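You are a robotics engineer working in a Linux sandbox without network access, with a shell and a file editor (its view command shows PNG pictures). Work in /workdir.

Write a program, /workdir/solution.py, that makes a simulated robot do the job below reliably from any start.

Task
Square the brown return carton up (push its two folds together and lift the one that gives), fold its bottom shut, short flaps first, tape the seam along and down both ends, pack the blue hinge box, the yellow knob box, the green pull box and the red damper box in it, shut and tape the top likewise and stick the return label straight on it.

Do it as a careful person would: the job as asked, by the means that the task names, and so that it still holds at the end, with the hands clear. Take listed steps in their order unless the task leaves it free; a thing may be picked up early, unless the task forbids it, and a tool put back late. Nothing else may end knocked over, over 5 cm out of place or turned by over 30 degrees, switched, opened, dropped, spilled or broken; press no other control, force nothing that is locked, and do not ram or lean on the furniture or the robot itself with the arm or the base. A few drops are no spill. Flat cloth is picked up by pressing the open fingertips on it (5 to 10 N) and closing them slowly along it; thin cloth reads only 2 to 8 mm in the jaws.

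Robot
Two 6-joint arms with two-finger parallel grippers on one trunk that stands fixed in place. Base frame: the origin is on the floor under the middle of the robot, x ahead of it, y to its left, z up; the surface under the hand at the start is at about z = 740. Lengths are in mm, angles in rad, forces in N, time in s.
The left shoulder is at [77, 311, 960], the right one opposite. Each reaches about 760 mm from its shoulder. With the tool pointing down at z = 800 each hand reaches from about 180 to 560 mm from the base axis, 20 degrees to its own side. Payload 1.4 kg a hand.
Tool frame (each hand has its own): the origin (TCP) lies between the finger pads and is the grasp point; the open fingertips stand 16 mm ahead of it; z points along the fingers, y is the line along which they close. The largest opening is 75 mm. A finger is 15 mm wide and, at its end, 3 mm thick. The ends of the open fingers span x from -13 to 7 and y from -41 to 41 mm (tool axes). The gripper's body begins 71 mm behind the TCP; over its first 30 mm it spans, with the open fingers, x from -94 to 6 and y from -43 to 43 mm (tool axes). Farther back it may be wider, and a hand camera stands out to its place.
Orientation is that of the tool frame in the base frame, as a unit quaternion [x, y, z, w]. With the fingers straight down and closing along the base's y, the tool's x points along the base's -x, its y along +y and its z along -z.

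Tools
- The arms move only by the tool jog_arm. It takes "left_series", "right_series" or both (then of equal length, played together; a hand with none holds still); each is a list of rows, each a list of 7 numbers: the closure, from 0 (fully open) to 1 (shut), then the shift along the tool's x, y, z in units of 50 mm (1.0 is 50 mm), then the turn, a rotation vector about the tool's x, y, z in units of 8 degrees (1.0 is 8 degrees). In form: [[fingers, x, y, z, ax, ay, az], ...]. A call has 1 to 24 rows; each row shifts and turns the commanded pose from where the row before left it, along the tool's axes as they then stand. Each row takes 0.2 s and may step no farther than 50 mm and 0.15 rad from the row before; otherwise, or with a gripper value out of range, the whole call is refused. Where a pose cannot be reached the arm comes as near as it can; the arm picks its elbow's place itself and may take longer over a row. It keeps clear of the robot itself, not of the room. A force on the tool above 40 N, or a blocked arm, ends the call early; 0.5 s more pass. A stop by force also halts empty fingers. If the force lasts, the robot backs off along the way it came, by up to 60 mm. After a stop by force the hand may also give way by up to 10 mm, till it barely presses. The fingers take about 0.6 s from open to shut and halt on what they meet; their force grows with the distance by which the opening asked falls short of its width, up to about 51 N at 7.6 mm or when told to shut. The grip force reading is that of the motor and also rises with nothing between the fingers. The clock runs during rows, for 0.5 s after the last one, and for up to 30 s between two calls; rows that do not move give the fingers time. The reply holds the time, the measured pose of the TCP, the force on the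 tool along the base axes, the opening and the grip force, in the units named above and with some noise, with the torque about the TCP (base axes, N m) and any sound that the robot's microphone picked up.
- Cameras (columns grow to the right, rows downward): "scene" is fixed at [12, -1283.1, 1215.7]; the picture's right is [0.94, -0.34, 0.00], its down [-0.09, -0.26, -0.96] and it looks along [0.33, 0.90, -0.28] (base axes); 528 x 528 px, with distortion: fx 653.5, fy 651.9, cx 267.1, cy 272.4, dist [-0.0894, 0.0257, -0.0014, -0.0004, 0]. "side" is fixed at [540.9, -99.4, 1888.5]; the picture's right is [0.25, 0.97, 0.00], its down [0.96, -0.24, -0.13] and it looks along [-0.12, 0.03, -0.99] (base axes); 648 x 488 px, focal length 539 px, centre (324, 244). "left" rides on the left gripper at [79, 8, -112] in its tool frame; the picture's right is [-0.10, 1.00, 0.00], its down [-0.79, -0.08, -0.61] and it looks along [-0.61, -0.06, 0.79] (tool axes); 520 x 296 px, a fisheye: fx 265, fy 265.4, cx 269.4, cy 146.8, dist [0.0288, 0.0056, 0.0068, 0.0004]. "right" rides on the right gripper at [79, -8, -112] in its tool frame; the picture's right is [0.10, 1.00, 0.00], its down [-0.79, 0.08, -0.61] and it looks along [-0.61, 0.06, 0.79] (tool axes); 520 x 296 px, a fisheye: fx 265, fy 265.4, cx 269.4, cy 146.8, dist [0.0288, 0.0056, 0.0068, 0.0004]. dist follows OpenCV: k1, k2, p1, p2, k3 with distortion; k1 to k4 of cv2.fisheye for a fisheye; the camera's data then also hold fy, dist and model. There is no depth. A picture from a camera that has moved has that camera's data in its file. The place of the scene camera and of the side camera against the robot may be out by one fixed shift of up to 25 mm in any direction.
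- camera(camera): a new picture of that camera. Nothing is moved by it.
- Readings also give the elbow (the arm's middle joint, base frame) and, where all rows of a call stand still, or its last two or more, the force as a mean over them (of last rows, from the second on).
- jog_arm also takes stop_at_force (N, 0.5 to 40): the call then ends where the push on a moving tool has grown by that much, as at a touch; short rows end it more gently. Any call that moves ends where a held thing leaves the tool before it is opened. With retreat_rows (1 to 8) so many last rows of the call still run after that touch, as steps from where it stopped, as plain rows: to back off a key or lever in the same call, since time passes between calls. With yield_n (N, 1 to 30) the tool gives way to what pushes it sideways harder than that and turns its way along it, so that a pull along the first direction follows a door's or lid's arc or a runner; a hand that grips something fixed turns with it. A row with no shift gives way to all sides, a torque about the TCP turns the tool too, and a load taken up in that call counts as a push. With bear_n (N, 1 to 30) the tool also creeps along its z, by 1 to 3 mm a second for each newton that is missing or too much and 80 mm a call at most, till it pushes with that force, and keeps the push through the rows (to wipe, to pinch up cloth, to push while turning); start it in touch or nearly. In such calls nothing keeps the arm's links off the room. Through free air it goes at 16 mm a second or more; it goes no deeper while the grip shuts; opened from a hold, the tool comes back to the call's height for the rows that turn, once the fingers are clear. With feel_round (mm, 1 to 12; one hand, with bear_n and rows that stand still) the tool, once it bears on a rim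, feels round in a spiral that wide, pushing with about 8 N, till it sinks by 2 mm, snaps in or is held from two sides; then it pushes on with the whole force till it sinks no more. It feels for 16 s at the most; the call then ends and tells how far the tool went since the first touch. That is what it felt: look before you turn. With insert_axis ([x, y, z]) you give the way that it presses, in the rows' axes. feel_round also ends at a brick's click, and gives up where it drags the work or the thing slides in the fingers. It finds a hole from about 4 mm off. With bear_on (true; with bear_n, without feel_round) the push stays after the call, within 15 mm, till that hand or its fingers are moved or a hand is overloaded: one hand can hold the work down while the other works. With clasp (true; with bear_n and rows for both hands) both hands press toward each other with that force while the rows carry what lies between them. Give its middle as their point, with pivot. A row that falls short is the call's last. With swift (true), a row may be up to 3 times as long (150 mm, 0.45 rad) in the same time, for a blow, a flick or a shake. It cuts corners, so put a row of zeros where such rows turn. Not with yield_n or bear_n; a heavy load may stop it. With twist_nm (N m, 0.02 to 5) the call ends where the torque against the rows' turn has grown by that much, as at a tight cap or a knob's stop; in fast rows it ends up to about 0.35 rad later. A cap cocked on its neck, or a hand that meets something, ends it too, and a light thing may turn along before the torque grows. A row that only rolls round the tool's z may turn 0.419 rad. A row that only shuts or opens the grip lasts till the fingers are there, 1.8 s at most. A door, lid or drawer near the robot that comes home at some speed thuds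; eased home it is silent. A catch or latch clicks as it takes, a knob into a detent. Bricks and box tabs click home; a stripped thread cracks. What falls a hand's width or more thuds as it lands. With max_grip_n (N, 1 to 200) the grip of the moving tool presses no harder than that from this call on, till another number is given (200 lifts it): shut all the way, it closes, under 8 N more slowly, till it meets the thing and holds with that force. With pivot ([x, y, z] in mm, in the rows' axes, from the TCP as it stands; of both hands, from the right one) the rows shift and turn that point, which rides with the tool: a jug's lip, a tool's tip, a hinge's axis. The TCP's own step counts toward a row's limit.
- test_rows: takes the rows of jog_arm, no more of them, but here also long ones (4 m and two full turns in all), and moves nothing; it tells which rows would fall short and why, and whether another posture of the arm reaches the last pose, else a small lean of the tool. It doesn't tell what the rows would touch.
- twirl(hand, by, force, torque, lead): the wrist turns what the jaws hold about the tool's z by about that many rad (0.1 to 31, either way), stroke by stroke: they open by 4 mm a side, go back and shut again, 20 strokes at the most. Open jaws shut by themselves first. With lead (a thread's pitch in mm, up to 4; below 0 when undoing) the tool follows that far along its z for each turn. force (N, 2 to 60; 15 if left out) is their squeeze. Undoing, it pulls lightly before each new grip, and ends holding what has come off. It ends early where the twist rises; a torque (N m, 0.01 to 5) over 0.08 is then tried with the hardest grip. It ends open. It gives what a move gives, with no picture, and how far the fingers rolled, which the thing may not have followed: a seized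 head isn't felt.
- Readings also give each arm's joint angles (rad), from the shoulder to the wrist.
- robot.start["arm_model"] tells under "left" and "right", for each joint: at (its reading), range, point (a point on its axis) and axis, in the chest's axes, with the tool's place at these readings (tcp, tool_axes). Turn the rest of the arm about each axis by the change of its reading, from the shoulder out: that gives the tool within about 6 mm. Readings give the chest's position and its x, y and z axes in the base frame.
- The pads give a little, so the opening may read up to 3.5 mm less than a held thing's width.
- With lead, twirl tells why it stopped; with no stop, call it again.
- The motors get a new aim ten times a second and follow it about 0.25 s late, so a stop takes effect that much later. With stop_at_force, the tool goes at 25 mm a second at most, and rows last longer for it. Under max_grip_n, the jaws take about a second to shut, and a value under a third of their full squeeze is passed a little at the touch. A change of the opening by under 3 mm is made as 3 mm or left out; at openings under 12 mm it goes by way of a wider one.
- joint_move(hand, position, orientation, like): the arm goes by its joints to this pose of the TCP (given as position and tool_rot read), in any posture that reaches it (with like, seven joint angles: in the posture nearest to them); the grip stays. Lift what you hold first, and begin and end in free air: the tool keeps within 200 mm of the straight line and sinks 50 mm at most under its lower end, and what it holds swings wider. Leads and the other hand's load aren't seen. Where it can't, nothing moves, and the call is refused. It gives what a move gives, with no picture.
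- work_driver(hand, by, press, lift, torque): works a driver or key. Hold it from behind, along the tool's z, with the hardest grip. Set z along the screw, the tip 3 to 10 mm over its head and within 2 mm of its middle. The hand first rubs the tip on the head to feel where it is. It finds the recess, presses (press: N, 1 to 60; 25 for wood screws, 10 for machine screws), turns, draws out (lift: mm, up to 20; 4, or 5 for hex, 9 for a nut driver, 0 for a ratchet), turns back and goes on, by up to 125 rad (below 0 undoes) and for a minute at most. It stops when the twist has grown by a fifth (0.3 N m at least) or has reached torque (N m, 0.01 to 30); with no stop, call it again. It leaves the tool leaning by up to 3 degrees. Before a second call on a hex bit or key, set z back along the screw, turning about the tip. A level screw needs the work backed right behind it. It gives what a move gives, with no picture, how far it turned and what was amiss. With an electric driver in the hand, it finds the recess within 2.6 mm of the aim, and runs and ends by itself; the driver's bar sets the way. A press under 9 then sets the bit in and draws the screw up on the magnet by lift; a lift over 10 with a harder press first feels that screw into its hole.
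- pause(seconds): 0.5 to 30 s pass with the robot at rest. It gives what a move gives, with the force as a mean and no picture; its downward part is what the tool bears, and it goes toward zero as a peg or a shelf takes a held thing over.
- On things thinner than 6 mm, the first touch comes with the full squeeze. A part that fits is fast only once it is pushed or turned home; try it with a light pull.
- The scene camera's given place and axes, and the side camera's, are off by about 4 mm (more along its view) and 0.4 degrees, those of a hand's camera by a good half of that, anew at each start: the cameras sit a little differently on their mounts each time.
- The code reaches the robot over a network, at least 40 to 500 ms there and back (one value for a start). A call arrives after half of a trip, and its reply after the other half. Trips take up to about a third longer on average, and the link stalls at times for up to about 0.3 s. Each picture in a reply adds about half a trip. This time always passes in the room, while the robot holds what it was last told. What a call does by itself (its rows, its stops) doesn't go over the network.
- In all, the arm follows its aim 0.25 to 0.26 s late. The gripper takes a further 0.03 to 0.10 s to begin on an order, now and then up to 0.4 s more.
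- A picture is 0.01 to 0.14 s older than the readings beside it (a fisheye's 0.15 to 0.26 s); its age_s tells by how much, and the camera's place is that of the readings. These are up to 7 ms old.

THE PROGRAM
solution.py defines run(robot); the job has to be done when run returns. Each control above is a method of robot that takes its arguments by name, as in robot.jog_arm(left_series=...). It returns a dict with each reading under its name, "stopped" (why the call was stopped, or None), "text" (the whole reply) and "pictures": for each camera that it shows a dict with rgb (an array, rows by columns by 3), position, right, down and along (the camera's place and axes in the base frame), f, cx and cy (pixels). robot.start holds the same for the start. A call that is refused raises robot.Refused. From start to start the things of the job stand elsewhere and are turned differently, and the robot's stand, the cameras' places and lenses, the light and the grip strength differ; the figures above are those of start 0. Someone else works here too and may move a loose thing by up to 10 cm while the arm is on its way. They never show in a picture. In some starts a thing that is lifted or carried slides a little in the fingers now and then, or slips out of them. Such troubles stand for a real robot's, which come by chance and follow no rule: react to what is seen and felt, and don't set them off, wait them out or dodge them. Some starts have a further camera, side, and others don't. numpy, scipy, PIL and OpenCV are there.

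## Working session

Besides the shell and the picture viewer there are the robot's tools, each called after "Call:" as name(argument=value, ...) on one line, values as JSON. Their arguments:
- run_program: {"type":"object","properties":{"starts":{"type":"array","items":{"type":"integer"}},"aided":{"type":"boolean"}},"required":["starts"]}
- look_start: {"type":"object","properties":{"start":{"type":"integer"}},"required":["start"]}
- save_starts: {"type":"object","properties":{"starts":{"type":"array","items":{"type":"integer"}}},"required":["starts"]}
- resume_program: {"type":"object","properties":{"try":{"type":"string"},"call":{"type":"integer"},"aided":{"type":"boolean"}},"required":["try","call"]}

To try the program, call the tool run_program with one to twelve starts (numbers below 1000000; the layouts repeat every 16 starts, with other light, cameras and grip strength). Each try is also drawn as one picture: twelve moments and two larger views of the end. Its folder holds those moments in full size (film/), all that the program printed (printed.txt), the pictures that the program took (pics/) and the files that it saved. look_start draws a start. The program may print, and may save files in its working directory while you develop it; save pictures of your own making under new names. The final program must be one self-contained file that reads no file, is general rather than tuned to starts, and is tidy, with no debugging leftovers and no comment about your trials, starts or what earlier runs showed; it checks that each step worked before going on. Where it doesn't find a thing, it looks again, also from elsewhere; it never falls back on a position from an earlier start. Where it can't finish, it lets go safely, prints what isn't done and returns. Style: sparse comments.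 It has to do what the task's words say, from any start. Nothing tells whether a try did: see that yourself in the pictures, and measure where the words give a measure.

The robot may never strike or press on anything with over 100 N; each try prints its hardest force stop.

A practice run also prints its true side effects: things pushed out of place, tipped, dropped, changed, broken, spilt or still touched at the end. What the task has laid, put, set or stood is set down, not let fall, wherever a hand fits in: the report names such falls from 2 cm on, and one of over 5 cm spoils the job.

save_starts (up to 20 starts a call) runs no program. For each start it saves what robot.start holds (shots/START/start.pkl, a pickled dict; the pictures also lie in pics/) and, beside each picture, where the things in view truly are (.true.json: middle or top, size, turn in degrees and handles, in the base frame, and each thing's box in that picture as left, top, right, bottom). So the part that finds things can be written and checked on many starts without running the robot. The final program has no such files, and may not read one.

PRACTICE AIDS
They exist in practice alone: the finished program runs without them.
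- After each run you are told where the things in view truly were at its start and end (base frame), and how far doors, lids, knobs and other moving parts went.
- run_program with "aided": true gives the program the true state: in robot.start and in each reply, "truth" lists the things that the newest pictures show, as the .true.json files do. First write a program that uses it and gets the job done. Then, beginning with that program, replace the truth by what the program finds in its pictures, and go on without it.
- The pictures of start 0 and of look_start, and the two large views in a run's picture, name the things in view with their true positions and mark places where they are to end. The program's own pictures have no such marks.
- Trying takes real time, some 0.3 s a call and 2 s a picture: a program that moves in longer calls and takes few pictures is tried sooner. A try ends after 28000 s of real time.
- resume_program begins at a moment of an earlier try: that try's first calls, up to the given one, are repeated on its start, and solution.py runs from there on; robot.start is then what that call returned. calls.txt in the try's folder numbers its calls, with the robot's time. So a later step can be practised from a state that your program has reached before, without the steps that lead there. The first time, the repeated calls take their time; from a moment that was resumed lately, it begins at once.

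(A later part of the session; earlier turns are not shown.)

Call:
run_program(starts=[48,49,50,51,52,53,54,55,56,57,58,59], aided=true)

```text
start 48: the program ran to its end; ended at 2454 s after 1372 calls; force stops 0; side effects: none; picture: runs/104_start48/film.png
truly, at the start (base frame, mm): brown return carton middle [417.0, -74.0, 742.0], turned -14.0 degrees; blue hinge box middle [365.0, 320.0, 759.0], turned 141.0 degrees; brown return carton inside top [406.0, -117.0, 818.0], turned -14.0 degrees; yellow knob box middle [632.0, 295.0, 759.0], turned -140.0 degrees; green pull box middle [611.0, 143.0, 755.0], turned -161.0 degrees; red damper box middle [434.0, 185.0, 754.0], turned -39.0 degrees; return label middle [471.0, -536.0, 815.0], turned -78.0 degrees; brown return carton left bottom flap middle [362.0, -148.0, 748.0], turned to 0.0 degrees (shut 90.0, open 0.0); brown return carton front bottom flap middle [395.0, -160.0, 742.0], turned to 0.0 degrees (shut 90.0, open 0.0); brown return carton left wall middle [383.0, -66.0, 748.0], turned to 2.0 degrees (shut 90.0, open 0.0); brown return carton left top flap middle [404.0, 17.0, 748.0], turned to 0.0 degrees (shut 90.0, open 0.0); brown return carton front top flap middle [439.0, 12.0, 742.0], turned to 0.0 degrees (shut 90.0, open 0.0); brown return carton back bottom flap middle [540.0, -197.0, 751.0], turned to 0.0 degrees (shut 90.0, open 0.0); red tape gun middle [468.0, -315.0, 769.0], turned -12.0 degrees; brown return carton back wall middle [562.0, -111.0, 751.0], turned to 178.0 degrees (shut 90.0, open 0.0); brown return carton back top flap middle [584.0, -25.0, 751.0], turned to 0.0 degrees (shut 90.0, open 0.0)
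truly, at the end (base frame, mm): brown return carton middle [514.0, -18.0, 792.0], turned -90.0 degrees; blue hinge box middle [463.0, -6.0, 766.0], turned 91.0 degrees; brown return carton inside top [437.0, -19.0, 748.0], turned -90.0 degrees; yellow knob box middle [464.0, -3.0, 804.0], turned 90.0 degrees; green pull box middle [404.0, -9.0, 762.0], turned 91.0 degrees; red damper box middle [404.0, -2.0, 791.0], turned -89.0 degrees; return label middle [402.0, -19.0, 845.0], turned 1.0 degrees; label feeder middle [496.0, -530.0, 777.0], turned -77.0 degrees; red tape gun middle [463.0, -314.0, 769.0], turned -12.0 degrees; brown return carton right wall middle [438.0, -130.0, 792.0], turned to 90.5 degrees (shut 90.0, open 0.0); brown return carton right top flap middle [438.0, -92.0, 837.0], turned to 93.6 degrees (shut 90.0, open 0.0); brown return carton left wall middle [436.0, 94.0, 792.0], turned to 90.5 degrees (shut 90.0, open 0.0)
truly, parts that move: brown return carton left bottom flap turns from 90 (shut) to 0 (open) degrees: 0 at the start, 0 to 154 on the way, 89.7 at the end; brown return carton front bottom flap turns from 90 (shut) to 0 (open) degrees: 0 at the start, -1.3 to 90.6 on the way, 90 at the end; brown return carton left wall turns from 90 (shut) to 0 (open) degrees: 2 at the start, 2 to 134.1 on the way, 90.5 at the end; brown return carton left top flap turns from 90 (shut) to 0 (open) degrees: 0 at the start, -3.6 to 101 on the way, 89.9 at the end; brown return carton front top flap turns from 90 (shut) to 0 (open) degrees: 0 at the start, -8.2 to 90.4 on the way, 90.2 at the end; brown return carton back bottom flap turns from 90 (shut) to 0 (open) degrees: 0 at the start, -10.8 to 90.6 on the way, 90 at the end; brown return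 carton back wall turns from 90 (shut) to 0 (open) degrees: 178 at the start, 45.9 to 178 on the way, 89.5 at the end; brown return carton back top flap turns from 90 (shut) to 0 (open) degrees: 0 at the start, -1.1 to 90.3 on the way, 90.2 at the end

start 49: the program ran to its end; ended at 2536 s after 1519 calls; force stops 0; side effects: none; picture: runs/104_start49/film.png
truly, at the start (base frame, mm): blue hinge box middle [502.0, 345.0, 759.0], turned 64.0 degrees; brown return carton inside top [464.0, 156.0, 818.0], turned -93.0 degrees; yellow knob box middle [750.0, 413.0, 759.0], turned 97.0 degrees; green pull box middle [523.0, 512.0, 755.0], turned -48.0 degrees; red damper box middle [682.0, 186.0, 754.0], turned 134.0 degrees; return label middle [572.0, -398.0, 815.0], turned -61.0 degrees; brown return carton back bottom flap middle [413.0, 9.0, 751.0], turned to 0.0 degrees (shut 90.0, open 0.0); brown return carton right bottom flap middle [416.0, -27.0, 744.0], turned to -0.0 degrees (shut 90.0, open 0.0); brown return carton left bottom flap middle [425.0, 193.0, 748.0], turned to 0.0 degrees (shut 90.0, open 0.0); brown return carton front bottom flap middle [420.0, 158.0, 742.0], turned to 0.0 degrees (shut 90.0, open 0.0); brown return carton back wall middle [502.0, 5.0, 751.0], turned to 178.0 degrees (shut 90.0, open 0.0); brown return carton right wall middle [501.0, -31.0, 744.0], turned to 2.0 degrees (shut 90.0, open 0.0); brown return carton left wall middle [510.0, 189.0, 748.0], turned to 2.0 degrees (shut 90.0, open 0.0); brown return carton left top flap middle [595.0, 186.0, 748.0], turned to 0.0 degrees (shut 90.0, open 0.0); brown return carton back top flap middle [591.0, 1.0, 751.0], turned to 0.0 degrees (shut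 90.0, open 0.0); brown return carton right top flap middle [585.0, -34.0, 744.0], turned to -0.0 degrees (shut 90.0, open 0.0)
truly, at the end (base frame, mm): brown return carton middle [506.0, -22.0, 792.0], turned -92.0 degrees; blue hinge box middle [458.0, -11.0, 766.0], turned -92.0 degrees; brown return carton inside top [429.0, -19.0, 748.0], turned -92.0 degrees; yellow knob box middle [459.0, -13.0, 804.0], turned 87.0 degrees; green pull box middle [398.0, -12.0, 762.0], turned 88.0 degrees; red damper box middle [399.0, -10.0, 791.0], turned 87.0 degrees; return label middle [394.0, -23.0, 845.0], turned -2.0 degrees; label feeder middle [594.0, -386.0, 777.0], turned -61.0 degrees; brown return carton right wall middle [425.0, -134.0, 792.0], turned to 87.4 degrees (shut 90.0, open 0.0); brown return carton right top flap middle [425.0, -96.0, 837.0], turned to 93.3 degrees (shut 90.0, open 0.0); brown return carton left wall middle [433.0, 90.0, 792.0], turned to 87.4 degrees (shut 90.0, open 0.0)
truly, parts that move: brown return carton back bottom flap turns from 90 (shut) to 0 (open) degrees: 0 at the start, -10 to 90.4 on the way, 90 at the end; brown return carton right bottom flap turns from 90 (shut) to 0 (open) degrees: -0 at the start, -0.1 to 154.1 on the way, 89.7 at the end; brown return carton left bottom flap turns from 90 (shut) to 0 (open) degrees: 0 at the start, 0 to 154.4 on the way, 89.7 at the end; brown return carton front bottom flap turns from 90 (shut) to 0 (open) degrees: 0 at the start, -1.3 to 92.5 on the way, 90 at the end; brown return carton back wall turns from 90 (shut) to 0 (open) degrees: 178 at the start, 45.6 to 178 on the way, 92.6 at the end; brown return carton right wall turns from 90 (shut) to 0 (open) degrees: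 2 at the start, 2 to 134.4 on the way, 87.4 at the end; brown return carton left wall turns from 90 (shut) to 0 (open) degrees: 2 at the start, 2 to 134.4 on the way, 87.4 at the end; brown return carton left top flap turns from 90 (shut) to 0 (open) degrees: 0 at the start, -1.9 to 101 on the way, 89.9 at the end

start 50: the program ran to its end; ended at 1138 s after 614 calls; force stops 0; side effects: none; picture: runs/104_start50/film.png
truly, at the start (base frame, mm): brown return carton middle [481.0, 154.0, 742.0], turned -81.0 degrees; blue hinge box middle [693.0, 468.0, 759.0], turned -124.0 degrees; brown return carton inside top [437.0, 148.0, 818.0], turned -81.0 degrees; yellow knob box middle [566.0, 566.0, 759.0], turned 174.0 degrees; green pull box middle [677.0, 343.0, 755.0], turned -7.0 degrees; red damper box middle [432.0, 487.0, 754.0], turned 161.0 degrees; return label middle [706.0, -369.0, 815.0], turned -103.0 degrees; brown return carton back bottom flap middle [416.0, -7.0, 751.0], turned to 0.0 degrees (shut 90.0, open 0.0); brown return carton right bottom flap middle [425.0, -41.0, 744.0], turned to -0.0 degrees (shut 90.0, open 0.0); brown return carton front bottom flap middle [393.0, 141.0, 742.0], turned to 0.0 degrees (shut 90.0, open 0.0); brown return carton left bottom flap middle [391.0, 176.0, 748.0], turned to 0.0 degrees (shut 90.0, open 0.0); brown return carton back wall middle [503.0, 6.0, 751.0], turned to 178.0 degrees (shut 90.0, open 0.0); brown return carton right wall middle [509.0, -29.0, 744.0], turned to 2.0 degrees (shut 90.0, open 0.0); brown return carton left wall middle [475.0, 189.0, 748.0], turned to 2.0 degrees (shut 90.0, open 0.0); brown return carton left top flap middle [559.0, 202.0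, 748.0], turned to 0.0 degrees (shut 90.0, open 0.0); brown return carton back top flap middle [591.0, 20.0, 751.0], turned to 0.0 degrees (shut 90.0, open 0.0)
truly, at the end (base frame, mm): brown return carton middle [504.0, -71.0, 742.0], turned -20.0 degrees; blue hinge box middle [693.0, 468.0, 759.0], turned -124.0 degrees; brown return carton inside top [489.0, -112.0, 818.0], turned -20.0 degrees; yellow knob box middle [566.0, 566.0, 759.0], turned 174.0 degrees; green pull box middle [677.0, 343.0, 755.0], turned -7.0 degrees; red damper box middle [432.0, 487.0, 754.0], turned 161.0 degrees; return label middle [706.0, -369.0, 815.0], turned -103.0 degrees; red tape gun middle [375.0, -432.0, 769.0], turned -69.0 degrees; brown return carton left bottom flap middle [436.0, -136.0, 775.0], turned to 0.5 degrees (shut 90.0, open 0.0); brown return carton front bottom flap middle [474.0, -154.0, 742.0], turned to 0.7 degrees (shut 90.0, open 0.0)
truly, parts that move: brown return carton back bottom flap turns from 90 (shut) to 0 (open) degrees: 0 at the start, -0.5 to 1.4 on the way, -0.1 at the end; brown return carton right bottom flap turns from 90 (shut) to 0 (open) degrees: -0 at the start, -3.1 to 1.9 on the way, -0.2 at the end; brown return carton front bottom flap turns from 90 (shut) to 0 (open) degrees: 0 at the start, -0.2 to 3.5 on the way, 0.7 at the end; brown return carton left bottom flap turns from 90 (shut) to 0 (open) degrees: 0 at the start, -0.3 to 1.6 on the way, 0.5 at the end; brown return carton back wall turns from 90 (shut) to 0 (open) degrees: 178 at the start, 51.2 to 178 on the way, 156.8 at the end; brown return carton right wall turns from 90 (shut) to 0 (open) degrees: 2 at the start, 2 to 128.8 on the way, 23.2 at the end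; brown return carton left wall turns from 90 (shut) to 0 (open) degrees: 2 at the start, 2 to 128.8 on the way, 23.2 at the end; brown return carton left top flap turns from 90 (shut) to 0 (open) degrees: 0 at the start, 0 to 1.5 on the way, 0.1 at the end

start 51: the program ran to its end; ended at 2040 s after 1295 calls; force stops 0; side effects: none; picture: runs/104_start51/film.png
truly, at the start (base frame, mm): brown return carton middle [490.0, 210.0, 742.0], turned -90.0 degrees; blue hinge box middle [374.0, 375.0, 759.0], turned 23.0 degrees; brown return carton inside top [445.0, 210.0, 818.0], turned -90.0 degrees; yellow knob box middle [459.0, 564.0, 759.0], turned 80.0 degrees; green pull box middle [540.0, 372.0, 755.0], turned -173.0 degrees; red damper box middle [612.0, 566.0, 754.0], turned 46.0 degrees; return label middle [575.0, -305.0, 815.0], turned -90.0 degrees; brown return carton back bottom flap middle [401.0, 60.0, 751.0], turned to 0.0 degrees (shut 90.0, open 0.0); brown return carton right bottom flap middle [405.0, 25.0, 744.0], turned to -0.0 degrees (shut 90.0, open 0.0); brown return carton back wall middle [490.0, 60.0, 751.0], turned to 178.0 degrees (shut 90.0, open 0.0); brown return carton front bottom flap middle [401.0, 210.0, 742.0], turned to 0.0 degrees (shut 90.0, open 0.0); brown return carton left bottom flap middle [405.0, 245.0, 748.0], turned to 0.0 degrees (shut 90.0, open 0.0); brown return carton left wall middle [490.0, 245.0, 748.0], turned to 2.0 degrees (shut 90.0, open 0.0); brown return carton back top flap middle [579.0, 60.0, 751.0], turned to 0.0 degrees (shut 90.0, open 0.0); red tape gun middle [524.0, -156.0, 769.0], turned 10.0 degrees; brown return carton front top flap middle [579.0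, 210.0, 742.0], turned to 0.0 degrees (shut 90.0, open 0.0)
truly, at the end (base frame, mm): blue hinge box middle [466.0, 92.0, 765.0], turned -90.0 degrees; brown return carton inside top [438.0, 79.0, 748.0], turned -90.0 degrees; yellow knob box middle [469.0, 90.0, 803.0], turned -89.0 degrees; green pull box middle [407.0, 88.0, 762.0], turned 91.0 degrees; red damper box middle [407.0, 91.0, 791.0], turned -89.0 degrees; return label middle [402.0, 78.0, 845.0], turned 0.0 degrees; brown return carton left wall middle [437.0, 191.0, 792.0], turned to 89.8 degrees (shut 90.0, open 0.0); brown return carton left top flap middle [438.0, 153.0, 839.0], turned to 89.9 degrees (shut 90.0, open 0.0); label feeder middle [601.0, -305.0, 777.0], turned -90.0 degrees; brown return carton left bottom flap middle [438.0, 153.0, 745.0], turned to 89.7 degrees (shut 90.0, open 0.0); brown return carton back top flap middle [399.0, 79.0, 843.0], turned to 90.2 degrees (shut 90.0, open 0.0); brown return carton back wall middle [361.0, 78.0, 792.0], turned to 90.2 degrees (shut 90.0, open 0.0)
truly, parts that move: brown return carton back bottom flap turns from 90 (shut) to 0 (open) degrees: 0 at the start, -8 to 90.6 on the way, 90 at the end; brown return carton right bottom flap turns from 90 (shut) to 0 (open) degrees: -0 at the start, -0 to 153.6 on the way, 89.7 at the end; brown return carton back wall turns from 90 (shut) to 0 (open) degrees: 178 at the start, 45.9 to 178 on the way, 90.2 at the end; brown return carton front bottom flap turns from 90 (shut) to 0 (open) degrees: 0 at the start, -1 to 90.8 on the way, 90 at the end; brown return carton left bottom flap turns from 90 (shut) to 0 (open) degrees: 0 at the start, 0 to 154.4 on the way, 89.7 at the end;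 brown return carton left wall turns from 90 (shut) to 0 (open) degrees: 2 at the start, 2 to 134.1 on the way, 89.8 at the end; brown return carton back top flap turns from 90 (shut) to 0 (open) degrees: 0 at the start, -0.3 to 90.3 on the way, 90.2 at the end; brown return carton front top flap turns from 90 (shut) to 0 (open) degrees: 0 at the start, -8.5 to 90.4 on the way, 90.2 at the end

start 52: the program ran to its end; ended at 2342 s after 1326 calls; force stops 0; side effects: none; picture: runs/104_start52/film.png
truly, at the start (base frame, mm): brown return carton middle [378.0, 206.0, 742.0], turned -94.0 degrees; blue hinge box middle [480.0, 389.0, 759.0], turned -168.0 degrees; brown return carton inside top [334.0, 209.0, 818.0], turned -94.0 degrees; yellow knob box middle [427.0, 554.0, 759.0], turned 103.0 degrees; green pull box middle [358.0, 419.0, 755.0], turned -71.0 degrees; red damper box middle [560.0, 535.0, 754.0], turned -128.0 degrees; return label middle [431.0, -327.0, 815.0], turned -81.0 degrees; brown return carton right bottom flap middle [281.0, 27.0, 744.0], turned to -0.0 degrees (shut 90.0, open 0.0); brown return carton back bottom flap middle [280.0, 62.0, 751.0], turned to 0.0 degrees (shut 90.0, open 0.0); brown return carton back wall middle [369.0, 56.0, 751.0], turned to 178.0 degrees (shut 90.0, open 0.0); brown return carton back top flap middle [457.0, 51.0, 751.0], turned to 0.0 degrees (shut 90.0, open 0.0); brown return carton front bottom flap middle [290.0, 212.0, 742.0], turned to 0.0 degrees (shut 90.0, open 0.0); brown return carton left bottom flap middle [296.0, 247.0, 748.0], turned to 0.0 degrees (shut 90.0, open 0.0); red tape gun middle [481.0, -124.0, 769.0], turned 8.0 degrees; brown return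 carton left wall middle [381.0, 241.0, 748.0], turned to 2.0 degrees (shut 90.0, open 0.0); brown return carton front top flap middle [467.0, 200.0, 742.0], turned to 0.0 degrees (shut 90.0, open 0.0)
truly, at the end (base frame, mm): brown return carton middle [515.0, 121.0, 792.0], turned -89.0 degrees; blue hinge box middle [467.0, 136.0, 765.0], turned 90.0 degrees; brown return carton inside top [438.0, 120.0, 748.0], turned -89.0 degrees; yellow knob box middle [470.0, 135.0, 803.0], turned -89.0 degrees; green pull box middle [406.0, 131.0, 762.0], turned 90.0 degrees; red damper box middle [409.0, 137.0, 791.0], turned 91.0 degrees; return label middle [406.0, 120.0, 845.0], turned 0.0 degrees; label feeder middle [456.0, -323.0, 777.0], turned -81.0 degrees; brown return carton left wall middle [436.0, 233.0, 792.0], turned to 91.1 degrees (shut 90.0, open 0.0); brown return carton left top flap middle [436.0, 195.0, 839.0], turned to 89.9 degrees (shut 90.0, open 0.0); brown return carton back top flap middle [399.0, 122.0, 843.0], turned to 90.2 degrees (shut 90.0, open 0.0); brown return carton left bottom flap middle [436.0, 195.0, 745.0], turned to 89.7 degrees (shut 90.0, open 0.0); brown return carton back wall middle [361.0, 122.0, 792.0], turned to 88.9 degrees (shut 90.0, open 0.0); brown return carton front top flap middle [477.0, 120.0, 843.0], turned to 90.2 degrees (shut 90.0, open 0.0); brown return carton back bottom flap middle [399.0, 122.0, 742.0], turned to 90.0 degrees (shut 90.0, open 0.0)
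truly, parts that move: brown return carton right bottom flap turns from 90 (shut) to 0 (open) degrees: -0 at the start, -0 to 154.2 on the way, 89.7 at the end; brown return carton back bottom flap turns from 90 (shut) to 0 (open) degrees: 0 at the start, -10 to 90.5 on the way, 90 at the end; brown return carton back wall turns from 90 (shut) to 0 (open) degrees: 178 at the start, 45.7 to 178 on the way, 88.9 at the end; brown return carton back top flap turns from 90 (shut) to 0 (open) degrees: 0 at the start, -0.4 to 90.3 on the way, 90.2 at the end; brown return carton front bottom flap turns from 90 (shut) to 0 (open) degrees: 0 at the start, -1.5 to 90.5 on the way, 90 at the end; brown return carton left bottom flap turns from 90 (shut) to 0 (open) degrees: 0 at the start, 0 to 154.5 on the way, 89.7 at the end; brown return carton left wall turns from 90 (shut) to 0 (open) degrees: 2 at the start, 2 to 134.3 on the way, 91.1 at the end; brown return carton front top flap turns from 90 (shut) to 0 (open) degrees: 0 at the start, -8.5 to 90.4 on the way, 90.2 at the end

start 53: the program ran to its end; ended at 2002 s after 1263 calls; force stops 0; side effects: none; picture: runs/104_start53/film.png
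truly, at the start (base frame, mm): brown return carton middle [468.0, 136.0, 742.0], turned -88.0 degrees; blue hinge box middle [472.0, 442.0, 759.0], turned 97.0 degrees; brown return carton inside top [423.0, 134.0, 818.0], turned -88.0 degrees; yellow knob box middle [338.0, 335.0, 759.0], turned 26.0 degrees; green pull box middle [653.0, 244.0, 755.0], turned 67.0 degrees; red damper box middle [328.0, 497.0, 754.0], turned -33.0 degrees; return label middle [412.0, -404.0, 815.0], turned -74.0 degrees; brown return carton back bottom flap middle [384.0, -17.0, 751.0], turned to 0.0 degrees (shut 90.0, open 0.0); brown return carton left bottom flap middle [382.0, 168.0, 748.0], turned to 0.0 degrees (shut 90.0, open 0.0); brown return carton front bottom flap middle [379.0, 133.0, 742.0], turned to 0.0 degrees (shut 90.0, open 0.0); brown return carton back wall middle [473.0, -14.0, 751.0], turned to 178.0 degrees (shut 90.0, open 0.0); brown return carton left wall middle [467.0, 171.0, 748.0], turned to 2.0 degrees (shut 90.0, open 0.0); brown return carton back top flap middle [562.0, -11.0, 751.0], turned to 0.0 degrees (shut 90.0, open 0.0); brown return carton left top flap middle [552.0, 174.0, 748.0], turned to 0.0 degrees (shut 90.0, open 0.0); brown return carton front top flap middle [557.0, 139.0, 742.0], turned to 0.0 degrees (shut 90.0, open 0.0); red tape gun middle [519.0, -200.0, 769.0], turned 5.0 degrees
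truly, at the end (base frame, mm): brown return carton middle [504.0, 22.0, 792.0], turned -89.0 degrees; blue hinge box middle [455.0, 37.0, 766.0], turned -90.0 degrees; brown return carton inside top [427.0, 22.0, 748.0], turned -89.0 degrees; yellow knob box middle [456.0, 36.0, 804.0], turned -90.0 degrees; green pull box middle [393.0, 28.0, 762.0], turned -89.0 degrees; red damper box middle [396.0, 37.0, 791.0], turned 90.0 degrees; return label middle [390.0, 22.0, 845.0], turned 2.0 degrees; label feeder middle [437.0, -397.0, 777.0], turned -74.0 degrees; brown return carton left wall middle [426.0, 135.0, 792.0], turned to 91.5 degrees (shut 90.0, open 0.0); brown return carton left top flap middle [426.0, 97.0, 839.0], turned to 89.9 degrees (shut 90.0, open 0.0); red tape gun middle [516.0, -198.0, 769.0], turned 5.0 degrees; brown return carton right wall middle [428.0, -88.0, 792.0], turned to 91.5 degrees (shut 90.0, open 0.0)
truly, parts that move: brown return carton back bottom flap turns from 90 (shut) to 0 (open) degrees: 0 at the start, -9.2 to 90.5 on the way, 90 at the end; brown return carton left bottom flap turns from 90 (shut) to 0 (open) degrees: 0 at the start, 0 to 154.5 on the way, 89.7 at the end; brown return carton front bottom flap turns from 90 (shut) to 0 (open) degrees: 0 at the start, -1.2 to 90.6 on the way, 90 at the end; brown return carton back wall turns from 90 (shut) to 0 (open) degrees: 178 at the start, 45 to 178 on the way, 88.5 at the end; brown return carton left wall turns from 90 (shut) to 0 (open) degrees: 2 at the start, 2 to 135 on the way, 91.5 at the end; brown return carton back top flap turns from 90 (shut) to 0 (open) degrees: 0 at the start, -0.7 to 90.3 on the way, 90.2 at the end; brown return carton left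 top flap turns from 90 (shut) to 0 (open) degrees: 0 at the start, -3.7 to 101 on the way, 89.9 at the end; brown return carton front top flap turns from 90 (shut) to 0 (open) degrees: 0 at the start, -7.2 to 90.4 on the way, 90.2 at the end

start 54: the program ran to its end; ended at 2101 s after 1241 calls; force stops 0; side effects: rc gun is still touched; picture: runs/104_start54/film.png
truly, at the start (base frame, mm): brown return carton middle [421.0, 267.0, 742.0], turned -86.0 degrees; blue hinge box middle [695.0, 253.0, 759.0], turned -84.0 degrees; brown return carton inside top [377.0, 264.0, 818.0], turned -86.0 degrees; yellow knob box middle [387.0, 462.0, 759.0], turned 8.0 degrees; green pull box middle [488.0, 476.0, 755.0], turned 85.0 degrees; red damper box middle [632.0, 503.0, 754.0], turned 7.0 degrees; return label middle [472.0, -346.0, 815.0], turned -71.0 degrees; brown return carton left bottom flap middle [334.0, 296.0, 748.0], turned to 0.0 degrees (shut 90.0, open 0.0); brown return carton back bottom flap middle [344.0, 111.0, 751.0], turned to 0.0 degrees (shut 90.0, open 0.0); brown return carton left wall middle [419.0, 302.0, 748.0], turned to 2.0 degrees (shut 90.0, open 0.0); brown return carton front bottom flap middle [333.0, 261.0, 742.0], turned to 0.0 degrees (shut 90.0, open 0.0); brown return carton back wall middle [432.0, 118.0, 751.0], turned to 178.0 degrees (shut 90.0, open 0.0); brown return carton left top flap middle [503.0, 308.0, 748.0], turned to 0.0 degrees (shut 90.0, open 0.0); brown return carton front top flap middle [510.0, 274.0, 742.0], turned to 0.0 degrees (shut 90.0, open 0.0); brown return carton back top flap middle [521.0, 124.0, 751.0], turned to 0.0 degrees (shut 90.0, open 0.0); red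 tape gun middle [545.0, -106.0, 769.0], turned 20.0 degrees
truly, at the end (base frame, mm): brown return carton middle [513.0, -71.0, 792.0], turned -83.0 degrees; blue hinge box middle [464.0, -67.0, 766.0], turned 97.0 degrees; yellow knob box middle [465.0, -67.0, 804.0], turned -84.0 degrees; green pull box middle [404.0, -81.0, 762.0], turned -82.0 degrees; red damper box middle [405.0, -74.0, 791.0], turned -83.0 degrees; return label middle [472.0, -346.0, 815.0], turned -71.0 degrees; red tape gun middle [408.0, 186.0, 836.0], turned -83.0 degrees; brown return carton left wall middle [424.0, 28.0, 792.0], turned to 87.7 degrees (shut 90.0, open 0.0); brown return carton left top flap middle [430.0, -10.0, 839.0], turned to 90.0 degrees (shut 90.0, open 0.0); brown return carton left bottom flap middle [430.0, -10.0, 745.0], turned to 89.7 degrees (shut 90.0, open 0.0); brown return carton front top flap middle [475.0, -76.0, 843.0], turned to 90.4 degrees (shut 90.0, open 0.0); brown return carton back top flap middle [399.0, -91.0, 843.0], turned to 90.3 degrees (shut 90.0, open 0.0); brown return carton front bottom flap middle [475.0, -76.0, 742.0], turned to 90.0 degrees (shut 90.0, open 0.0); brown return carton back wall middle [361.0, -95.0, 792.0], turned to 92.3 degrees (shut 90.0, open 0.0); brown return carton back bottom flap middle [399.0, -91.0, 742.0], turned to 90.0 degrees (shut 90.0, open 0.0); brown return carton right top flap middle [444.0, -157.0, 837.0], turned to 93.8 degrees (shut 90.0, open 0.0)
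truly, parts that move: brown return carton left bottom flap turns from 90 (shut) to 0 (open) degrees: 0 at the start, 0 to 154.6 on the way, 89.7 at the end; brown return carton back bottom flap turns from 90 (shut) to 0 (open) degrees: 0 at the start, -9 to 90.5 on the way, 90 at the end; brown return carton left wall turns from 90 (shut) to 0 (open) degrees: 2 at the start, 2 to 135 on the way, 87.7 at the end; brown return carton front bottom flap turns from 90 (shut) to 0 (open) degrees: 0 at the start, -0.8 to 90.7 on the way, 90 at the end; brown return carton back wall turns from 90 (shut) to 0 (open) degrees: 178 at the start, 45 to 178 on the way, 92.3 at the end; brown return carton left top flap turns from 90 (shut) to 0 (open) degrees: 0 at the start, -2.2 to 101 on the way, 90 at the end; brown return carton front top flap turns from 90 (shut) to 0 (open) degrees: 0 at the start, -7.9 to 90.4 on the way, 90.4 at the end; brown return carton back top flap turns from 90 (shut) to 0 (open) degrees: 0 at the start, -3.2 to 90.4 on the way, 90.3 at the end

start 55: the program ran to its end; ended at 3139 s after 1939 calls; force stops 2, the hardest at 40 N; side effects: none; picture: runs/104_start55/film.png
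truly, at the start (base frame, mm): brown return carton middle [379.0, 83.0, 742.0], turned -79.0 degrees; blue hinge box middle [249.0, 327.0, 759.0], turned -96.0 degrees; brown return carton inside top [335.0, 74.0, 818.0], turned -79.0 degrees; yellow knob box middle [352.0, 354.0, 759.0], turned -150.0 degrees; green pull box middle [617.0, 332.0, 755.0], turned 133.0 degrees; red damper box middle [488.0, 337.0, 754.0], turned -85.0 degrees; return label middle [504.0, -416.0, 815.0], turned -109.0 degrees; brown return carton back bottom flap middle [320.0, -81.0, 751.0], turned to 0.0 degrees (shut 90.0, open 0.0); brown return carton front bottom flap middle [291.0, 66.0, 742.0], turned to 0.0 degrees (shut 90.0, open 0.0); brown return carton right bottom flap middle [331.0, -115.0, 744.0], turned to -0.0 degrees (shut 90.0, open 0.0); brown return carton left bottom flap middle [288.0, 101.0, 748.0], turned to 0.0 degrees (shut 90.0, open 0.0); brown return carton back wall middle [408.0, -64.0, 751.0], turned to 178.0 degrees (shut 90.0, open 0.0); brown return carton right wall middle [414.0, -99.0, 744.0], turned to 2.0 degrees (shut 90.0, open 0.0); brown return carton left wall middle [372.0, 117.0, 748.0], turned to 2.0 degrees (shut 90.0, open 0.0); brown return carton back top flap middle [495.0, -47.0, 751.0], turned to 0.0 degrees (shut 90.0, open 0.0); brown return carton front top flap middle [466.0, 100.0, 742.0], turned to 0.0 degrees (shut 90.0, open 0.0)
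truly, at the end (base frame, mm): brown return carton middle [516.0, -22.0, 792.0], turned -92.0 degrees; blue hinge box middle [468.0, -7.0, 765.0], turned 88.0 degrees; yellow knob box middle [466.0, -7.0, 803.0], turned 89.0 degrees; green pull box middle [405.0, -18.0, 762.0], turned -85.0 degrees; red damper box middle [407.0, -2.0, 791.0], turned 89.0 degrees; return label middle [407.0, -21.0, 845.0], turned -2.0 degrees; label feeder middle [528.0, -425.0, 777.0], turned -109.0 degrees; red tape gun middle [504.0, -259.0, 769.0], turned 6.0 degrees; brown return carton right wall middle [436.0, -133.0, 792.0], turned to 88.9 degrees (shut 90.0, open 0.0); brown return carton right top flap middle [437.0, -95.0, 837.0], turned to 93.8 degrees (shut 90.0, open 0.0); brown return carton left wall middle [442.0, 90.0, 792.0], turned to 88.9 degrees (shut 90.0, open 0.0)
truly, parts that move: brown return carton back bottom flap turns from 90 (shut) to 0 (open) degrees: 0 at the start, -9.4 to 90.9 on the way, 90 at the end; brown return carton front bottom flap turns from 90 (shut) to 0 (open) degrees: 0 at the start, -1 to 90.9 on the way, 90 at the end; brown return carton right bottom flap turns from 90 (shut) to 0 (open) degrees: -0 at the start, -0.1 to 153.7 on the way, 89.7 at the end; brown return carton left bottom flap turns from 90 (shut) to 0 (open) degrees: 0 at the start, 0 to 153.9 on the way, 89.7 at the end; brown return carton back wall turns from 90 (shut) to 0 (open) degrees: 178 at the start, 45.4 to 178 on the way, 91.1 at the end; brown return carton right wall turns from 90 (shut) to 0 (open) degrees: 2 at the start, 2 to 134.6 on the way, 88.9 at the end; brown return carton left wall turns from 90 (shut) to 0 (open) degrees: 2 at the start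, 2 to 134.6 on the way, 88.9 at the end; brown return carton back top flap turns from 90 (shut) to 0 (open) degrees: 0 at the start, -0.3 to 90.4 on the way, 90.2 at the end

start 56: the program ran to its end; ended at 2210 s after 1335 calls; force stops 0; side effects: none; picture: runs/104_start56/film.png
truly, at the start (base frame, mm): brown return carton middle [334.0, 90.0, 742.0], turned -95.0 degrees; blue hinge box middle [233.0, 290.0, 759.0], turned 31.0 degrees; brown return carton inside top [289.0, 93.0, 818.0], turned -95.0 degrees; yellow knob box middle [366.0, 355.0, 759.0], turned 124.0 degrees; green pull box middle [541.0, 288.0, 755.0], turned 21.0 degrees; red damper box middle [639.0, 393.0, 754.0], turned -53.0 degrees; return label middle [466.0, -446.0, 815.0], turned -100.0 degrees; brown return carton back bottom flap middle [233.0, -52.0, 751.0], turned to 0.0 degrees (shut 90.0, open 0.0); brown return carton back wall middle [321.0, -60.0, 751.0], turned to 178.0 degrees (shut 90.0, open 0.0); brown return carton right bottom flap middle [234.0, -88.0, 744.0], turned to -0.0 degrees (shut 90.0, open 0.0); brown return carton right wall middle [318.0, -95.0, 744.0], turned to 2.0 degrees (shut 90.0, open 0.0); brown return carton front bottom flap middle [245.0, 97.0, 742.0], turned to 0.0 degrees (shut 90.0, open 0.0); brown return carton back top flap middle [410.0, -67.0, 751.0], turned to 0.0 degrees (shut 90.0, open 0.0); brown return carton right top flap middle [403.0, -102.0, 744.0], turned to -0.0 degrees (shut 90.0, open 0.0); brown return carton left bottom flap middle [252.0, 132.0, 748.0], turned to 0.0 degrees (shut 90.0, open 0.0); brown return carton left wall middle [337.0, 125.0, 748.0], turned to 2.0 degrees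 (shut 90.0, open 0.0)
truly, at the end (base frame, mm): brown return carton middle [497.0, -21.0, 792.0], turned -90.0 degrees; blue hinge box middle [449.0, -7.0, 766.0], turned -91.0 degrees; yellow knob box middle [451.0, -11.0, 804.0], turned -91.0 degrees; green pull box middle [387.0, -11.0, 762.0], turned -90.0 degrees; red damper box middle [393.0, -7.0, 791.0], turned -90.0 degrees; return label middle [386.0, -21.0, 845.0], turned 0.0 degrees; label feeder middle [492.0, -450.0, 777.0], turned -100.0 degrees; red tape gun middle [418.0, -289.0, 769.0], turned -2.0 degrees; brown return carton right wall middle [419.0, -132.0, 792.0], turned to 90.2 degrees (shut 90.0, open 0.0); brown return carton right top flap middle [420.0, -94.0, 837.0], turned to 93.7 degrees (shut 90.0, open 0.0); brown return carton left wall middle [420.0, 91.0, 792.0], turned to 90.2 degrees (shut 90.0, open 0.0)
truly, parts that move: brown return carton back bottom flap turns from 90 (shut) to 0 (open) degrees: 0 at the start, -10.3 to 90.6 on the way, 90 at the end; brown return carton back wall turns from 90 (shut) to 0 (open) degrees: 178 at the start, 45 to 178 on the way, 89.8 at the end; brown return carton right bottom flap turns from 90 (shut) to 0 (open) degrees: -0 at the start, -0 to 154 on the way, 89.7 at the end; brown return carton right wall turns from 90 (shut) to 0 (open) degrees: 2 at the start, 2 to 135 on the way, 90.2 at the end; brown return carton front bottom flap turns from 90 (shut) to 0 (open) degrees: 0 at the start, -1.2 to 90.7 on the way, 90 at the end; brown return carton back top flap turns from 90 (shut) to 0 (open) degrees: 0 at the start, -0.4 to 90.3 on the way, 90.2 at the end; brown return carton right top flap turns from 90 (shut) to 0 (open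) degrees: -0 at the start, -1.5 to 154.3 on the way, 93.7 at the end; brown return carton left bottom flap turns from 90 (shut) to 0 (open) degrees: 0 at the start, 0 to 153.7 on the way, 89.7 at the end

start 57: the program ran to its end; ended at 2500 s after 1350 calls; force stops 0; side effects: none; picture: runs/104_start57/film.png
truly, at the start (base frame, mm): brown return carton middle [465.0, 133.0, 742.0], turned -2.0 degrees; blue hinge box middle [600.0, 519.0, 759.0], turned -106.0 degrees; brown return carton inside top [464.0, 88.0, 818.0], turned -2.0 degrees; yellow knob box middle [451.0, 505.0, 759.0], turned 176.0 degrees; green pull box middle [532.0, 364.0, 755.0], turned -153.0 degrees; red damper box middle [316.0, 469.0, 754.0], turned -67.0 degrees; return label middle [445.0, -322.0, 815.0], turned -108.0 degrees; brown return carton left bottom flap middle [428.0, 49.0, 748.0], turned to 0.0 degrees (shut 90.0, open 0.0); brown return carton front bottom flap middle [463.0, 44.0, 742.0], turned to 0.0 degrees (shut 90.0, open 0.0); brown return carton left wall middle [430.0, 134.0, 748.0], turned to 2.0 degrees (shut 90.0, open 0.0); brown return carton left top flap middle [433.0, 219.0, 748.0], turned to 0.0 degrees (shut 90.0, open 0.0); brown return carton front top flap middle [468.0, 222.0, 742.0], turned to 0.0 degrees (shut 90.0, open 0.0); red tape gun middle [539.0, -117.0, 769.0], turned 12.0 degrees; brown return carton back bottom flap middle [612.0, 39.0, 751.0], turned to 0.0 degrees (shut 90.0, open 0.0); brown return carton back wall middle [615.0, 128.0, 751.0], turned to 178.0 degrees (shut 90.0, open 0.0); label feeder middle [470.0, -330.0, 777.0], turned -108.0 degrees
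truly, at the end (base frame, mm): brown return carton middle [510.0, 81.0, 792.0], turned -99.0 degrees; blue hinge box middle [466.0, 103.0, 765.0], turned 80.0 degrees; brown return carton inside top [434.0, 94.0, 748.0], turned -99.0 degrees; yellow knob box middle [468.0, 101.0, 803.0], turned 81.0 degrees; green pull box middle [404.0, 107.0, 762.0], turned 80.0 degrees; red damper box middle [410.0, 113.0, 791.0], turned 80.0 degrees; return label middle [398.0, 99.0, 845.0], turned -9.0 degrees; label feeder middle [470.0, -330.0, 777.0], turned -108.0 degrees; brown return carton left wall middle [453.0, 205.0, 792.0], turned to 90.6 degrees (shut 90.0, open 0.0); brown return carton left top flap middle [446.0, 168.0, 839.0], turned to 89.9 degrees (shut 90.0, open 0.0); brown return carton back top flap middle [396.0, 102.0, 843.0], turned to 90.2 degrees (shut 90.0, open 0.0); brown return carton back wall middle [359.0, 108.0, 792.0], turned to 89.4 degrees (shut 90.0, open 0.0); brown return carton left bottom flap middle [446.0, 168.0, 745.0], turned to 89.7 degrees (shut 90.0, open 0.0); brown return carton front top flap middle [472.0, 88.0, 843.0], turned to 90.2 degrees (shut 90.0, open 0.0); brown return carton back bottom flap middle [396.0, 102.0, 742.0], turned to 90.0 degrees (shut 90.0, open 0.0)
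truly, parts that move: brown return carton left bottom flap turns from 90 (shut) to 0 (open) degrees: 0 at the start, 0 to 154.3 on the way, 89.7 at the end; brown return carton front bottom flap turns from 90 (shut) to 0 (open) degrees: 0 at the start, -1 to 90.6 on the way, 90 at the end; brown return carton left wall turns from 90 (shut) to 0 (open) degrees: 2 at the start, 2 to 135 on the way, 90.6 at the end; brown return carton left top flap turns from 90 (shut) to 0 (open) degrees: 0 at the start, -2.9 to 100.9 on the way, 89.9 at the end; brown return carton front top flap turns from 90 (shut) to 0 (open) degrees: 0 at the start, -7.5 to 90.4 on the way, 90.2 at the end; brown return carton back bottom flap turns from 90 (shut) to 0 (open) degrees: 0 at the start, -8.4 to 90.6 on the way, 90 at the end; brown return carton back wall turns from 90 (shut) to 0 (open) degrees: 178 at the start, 45 to 178 on the way, 89.4 at the end; brown return carton back top flap turns from 90 (shut) to 0 (open) degrees: 0 at the start, -0.4 to 90.4 on the way, 90.2 at the end

start 58: the program ran to its end; ended at 2325 s after 1358 calls; force stops 1, the hardest at 42 N; side effects: none; picture: runs/104_start58/film.png
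truly, at the start (base frame, mm): brown return carton middle [416.0, 11.0, 742.0], turned -95.0 degrees; blue hinge box middle [383.0, 306.0, 759.0], turned 113.0 degrees; brown return carton inside top [371.0, 15.0, 818.0], turned -95.0 degrees; yellow knob box middle [424.0, 434.0, 759.0], turned 30.0 degrees; green pull box middle [517.0, 305.0, 755.0], turned 124.0 degrees; red damper box middle [265.0, 289.0, 754.0], turned 118.0 degrees; return label middle [461.0, -487.0, 815.0], turned -78.0 degrees; brown return carton left bottom flap middle [334.0, 54.0, 748.0], turned to 0.0 degrees (shut 90.0, open 0.0); label feeder middle [486.0, -481.0, 777.0], turned -78.0 degrees; brown return carton left wall middle [419.0, 46.0, 748.0], turned to 2.0 degrees (shut 90.0, open 0.0); red tape gun middle [470.0, -325.0, 769.0], turned 0.0 degrees; brown return carton front bottom flap middle [327.0, 19.0, 742.0], turned to 0.0 degrees (shut 90.0, open 0.0); brown return carton right bottom flap middle [314.0, -165.0, 744.0], turned to -0.0 degrees (shut 90.0, open 0.0); brown return carton left top flap middle [504.0, 39.0, 748.0], turned to 0.0 degrees (shut 90.0, open 0.0); brown return carton right wall middle [399.0, -173.0, 744.0], turned to 2.0 degrees (shut 90.0, open 0.0); brown return carton back bottom flap middle [314.0, -130.0, 751.0], turned to 0.0 degrees (shut 90.0, open 0.0)
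truly, at the end (base frame, mm): brown return carton middle [514.0, -14.0, 792.0], turned -90.0 degrees; blue hinge box middle [466.0, 4.0, 765.0], turned -91.0 degrees; brown return carton inside top [437.0, -14.0, 748.0], turned -90.0 degrees; yellow knob box middle [467.0, -4.0, 803.0], turned -90.0 degrees; green pull box middle [404.0, 0.0, 762.0], turned -92.0 degrees; red damper box middle [257.0, 284.0, 754.0], turned 118.0 degrees; return label middle [404.0, -11.0, 845.0], turned 0.0 degrees; label feeder middle [486.0, -481.0, 777.0], turned -78.0 degrees; red tape gun middle [472.0, -323.0, 769.0], turned 0.0 degrees; brown return carton right wall middle [436.0, -124.0, 792.0], turned to 91.0 degrees (shut 90.0, open 0.0); brown return carton right top flap middle [437.0, -86.0, 837.0], turned to 93.4 degrees (shut 90.0, open 0.0); brown return carton left wall middle [438.0, 100.0, 792.0], turned to 91.0 degrees (shut 90.0, open 0.0)
truly, parts that move: brown return carton left bottom flap turns from 90 (shut) to 0 (open) degrees: 0 at the start, 0 to 154.4 on the way, 89.7 at the end; brown return carton left wall turns from 90 (shut) to 0 (open) degrees: 2 at the start, 2 to 133.2 on the way, 91 at the end; brown return carton front bottom flap turns from 90 (shut) to 0 (open) degrees: 0 at the start, -1.2 to 90.5 on the way, 90 at the end; brown return carton right bottom flap turns from 90 (shut) to 0 (open) degrees: -0 at the start, -0 to 153.1 on the way, 89.7 at the end; brown return carton left top flap turns from 90 (shut) to 0 (open) degrees: 0 at the start, -3.5 to 100.9 on the way, 89.9 at the end; brown return carton right wall turns from 90 (shut) to 0 (open) degrees: 2 at the start, 2 to 133.2 on the way, 91 at the end; brown return carton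 back bottom flap turns from 90 (shut) to 0 (open) degrees: 0 at the start, -11.8 to 90.5 on the way, 90 at the end; brown return carton front top flap turns from 90 (shut) to 0 (open) degrees: 0 at the start, -11.5 to 90.4 on the way, 90.2 at the end

start 59: the program ran to its end; ended at 2147 s after 1343 calls; force stops 0; side effects: none; picture: runs/104_start59/film.png
truly, at the start (base frame, mm): brown return carton middle [375.0, 206.0, 742.0], turned -87.0 degrees; blue hinge box middle [298.0, 419.0, 759.0], turned 133.0 degrees; brown return carton inside top [331.0, 203.0, 818.0], turned -87.0 degrees; yellow knob box middle [240.0, 539.0, 759.0], turned -160.0 degrees; green pull box middle [542.0, 427.0, 755.0], turned 2.0 degrees; red damper box middle [452.0, 587.0, 754.0], turned 148.0 degrees; return label middle [508.0, -347.0, 815.0], turned -61.0 degrees; brown return carton back bottom flap middle [295.0, 51.0, 751.0], turned to 0.0 degrees (shut 90.0, open 0.0); brown return carton left bottom flap middle [289.0, 236.0, 748.0], turned to 0.0 degrees (shut 90.0, open 0.0); brown return carton left wall middle [373.0, 241.0, 748.0], turned to 2.0 degrees (shut 90.0, open 0.0); brown return carton back wall middle [384.0, 56.0, 751.0], turned to 178.0 degrees (shut 90.0, open 0.0); brown return carton front bottom flap middle [287.0, 200.0, 742.0], turned to 0.0 degrees (shut 90.0, open 0.0); brown return carton left top flap middle [458.0, 246.0, 748.0], turned to 0.0 degrees (shut 90.0, open 0.0); brown return carton front top flap middle [464.0, 211.0, 742.0], turned to 0.0 degrees (shut 90.0, open 0.0); brown return carton back top flap middle [473.0, 61.0, 751.0], turned to 0.0 degrees (shut 90.0, open 0.0); red tape gun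 middle [405.0, -160.0, 769.0], turned 7.0 degrees
truly, at the end (base frame, mm): blue hinge box middle [474.0, 94.0, 765.0], turned -90.0 degrees; brown return carton inside top [443.0, 81.0, 748.0], turned -92.0 degrees; yellow knob box middle [492.0, 80.0, 802.0], turned 88.0 degrees; green pull box middle [411.0, 91.0, 762.0], turned -93.0 degrees; red damper box middle [416.0, 98.0, 791.0], turned -92.0 degrees; return label middle [408.0, 81.0, 845.0], turned -1.0 degrees; label feeder middle [530.0, -335.0, 777.0], turned -61.0 degrees; brown return carton left wall middle [446.0, 192.0, 792.0], turned to 89.5 degrees (shut 90.0, open 0.0); brown return carton left top flap middle [445.0, 154.0, 839.0], turned to 89.9 degrees (shut 90.0, open 0.0); red tape gun middle [404.0, -158.0, 769.0], turned 7.0 degrees; brown return carton left bottom flap middle [445.0, 154.0, 745.0], turned to 89.7 degrees (shut 90.0, open 0.0); brown return carton back top flap middle [404.0, 81.0, 843.0], turned to 90.2 degrees (shut 90.0, open 0.0); brown return carton back wall middle [366.0, 82.0, 792.0], turned to 90.5 degrees (shut 90.0, open 0.0); brown return carton front top flap middle [482.0, 80.0, 843.0], turned to 90.2 degrees (shut 90.0, open 0.0)
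truly, parts that move: brown return carton back bottom flap turns from 90 (shut) to 0 (open) degrees: 0 at the start, -10 to 90.8 on the way, 90 at the end; brown return carton left bottom flap turns from 90 (shut) to 0 (open) degrees: 0 at the start, 0 to 153.7 on the way, 89.7 at the end; brown return carton left wall turns from 90 (shut) to 0 (open) degrees: 2 at the start, 2 to 134.4 on the way, 89.5 at the end; brown return carton back wall turns from 90 (shut) to 0 (open) degrees: 178 at the start, 45.6 to 178 on the way, 90.5 at the end; brown return carton front bottom flap turns from 90 (shut) to 0 (open) degrees: 0 at the start, -0.9 to 90.8 on the way, 90 at the end; brown return carton left top flap turns from 90 (shut) to 0 (open) degrees: 0 at the start, -3.7 to 100.8 on the way, 89.9 at the end; brown return carton front top flap turns from 90 (shut) to 0 (open) degrees: 0 at the start, -7.3 to 90.4 on the way, 90.2 at the end; brown return carton back top flap turns from 90 (shut) to 0 (open) degrees: 0 at the start, -2 to 90.4 on the way, 90.2 at the end
```

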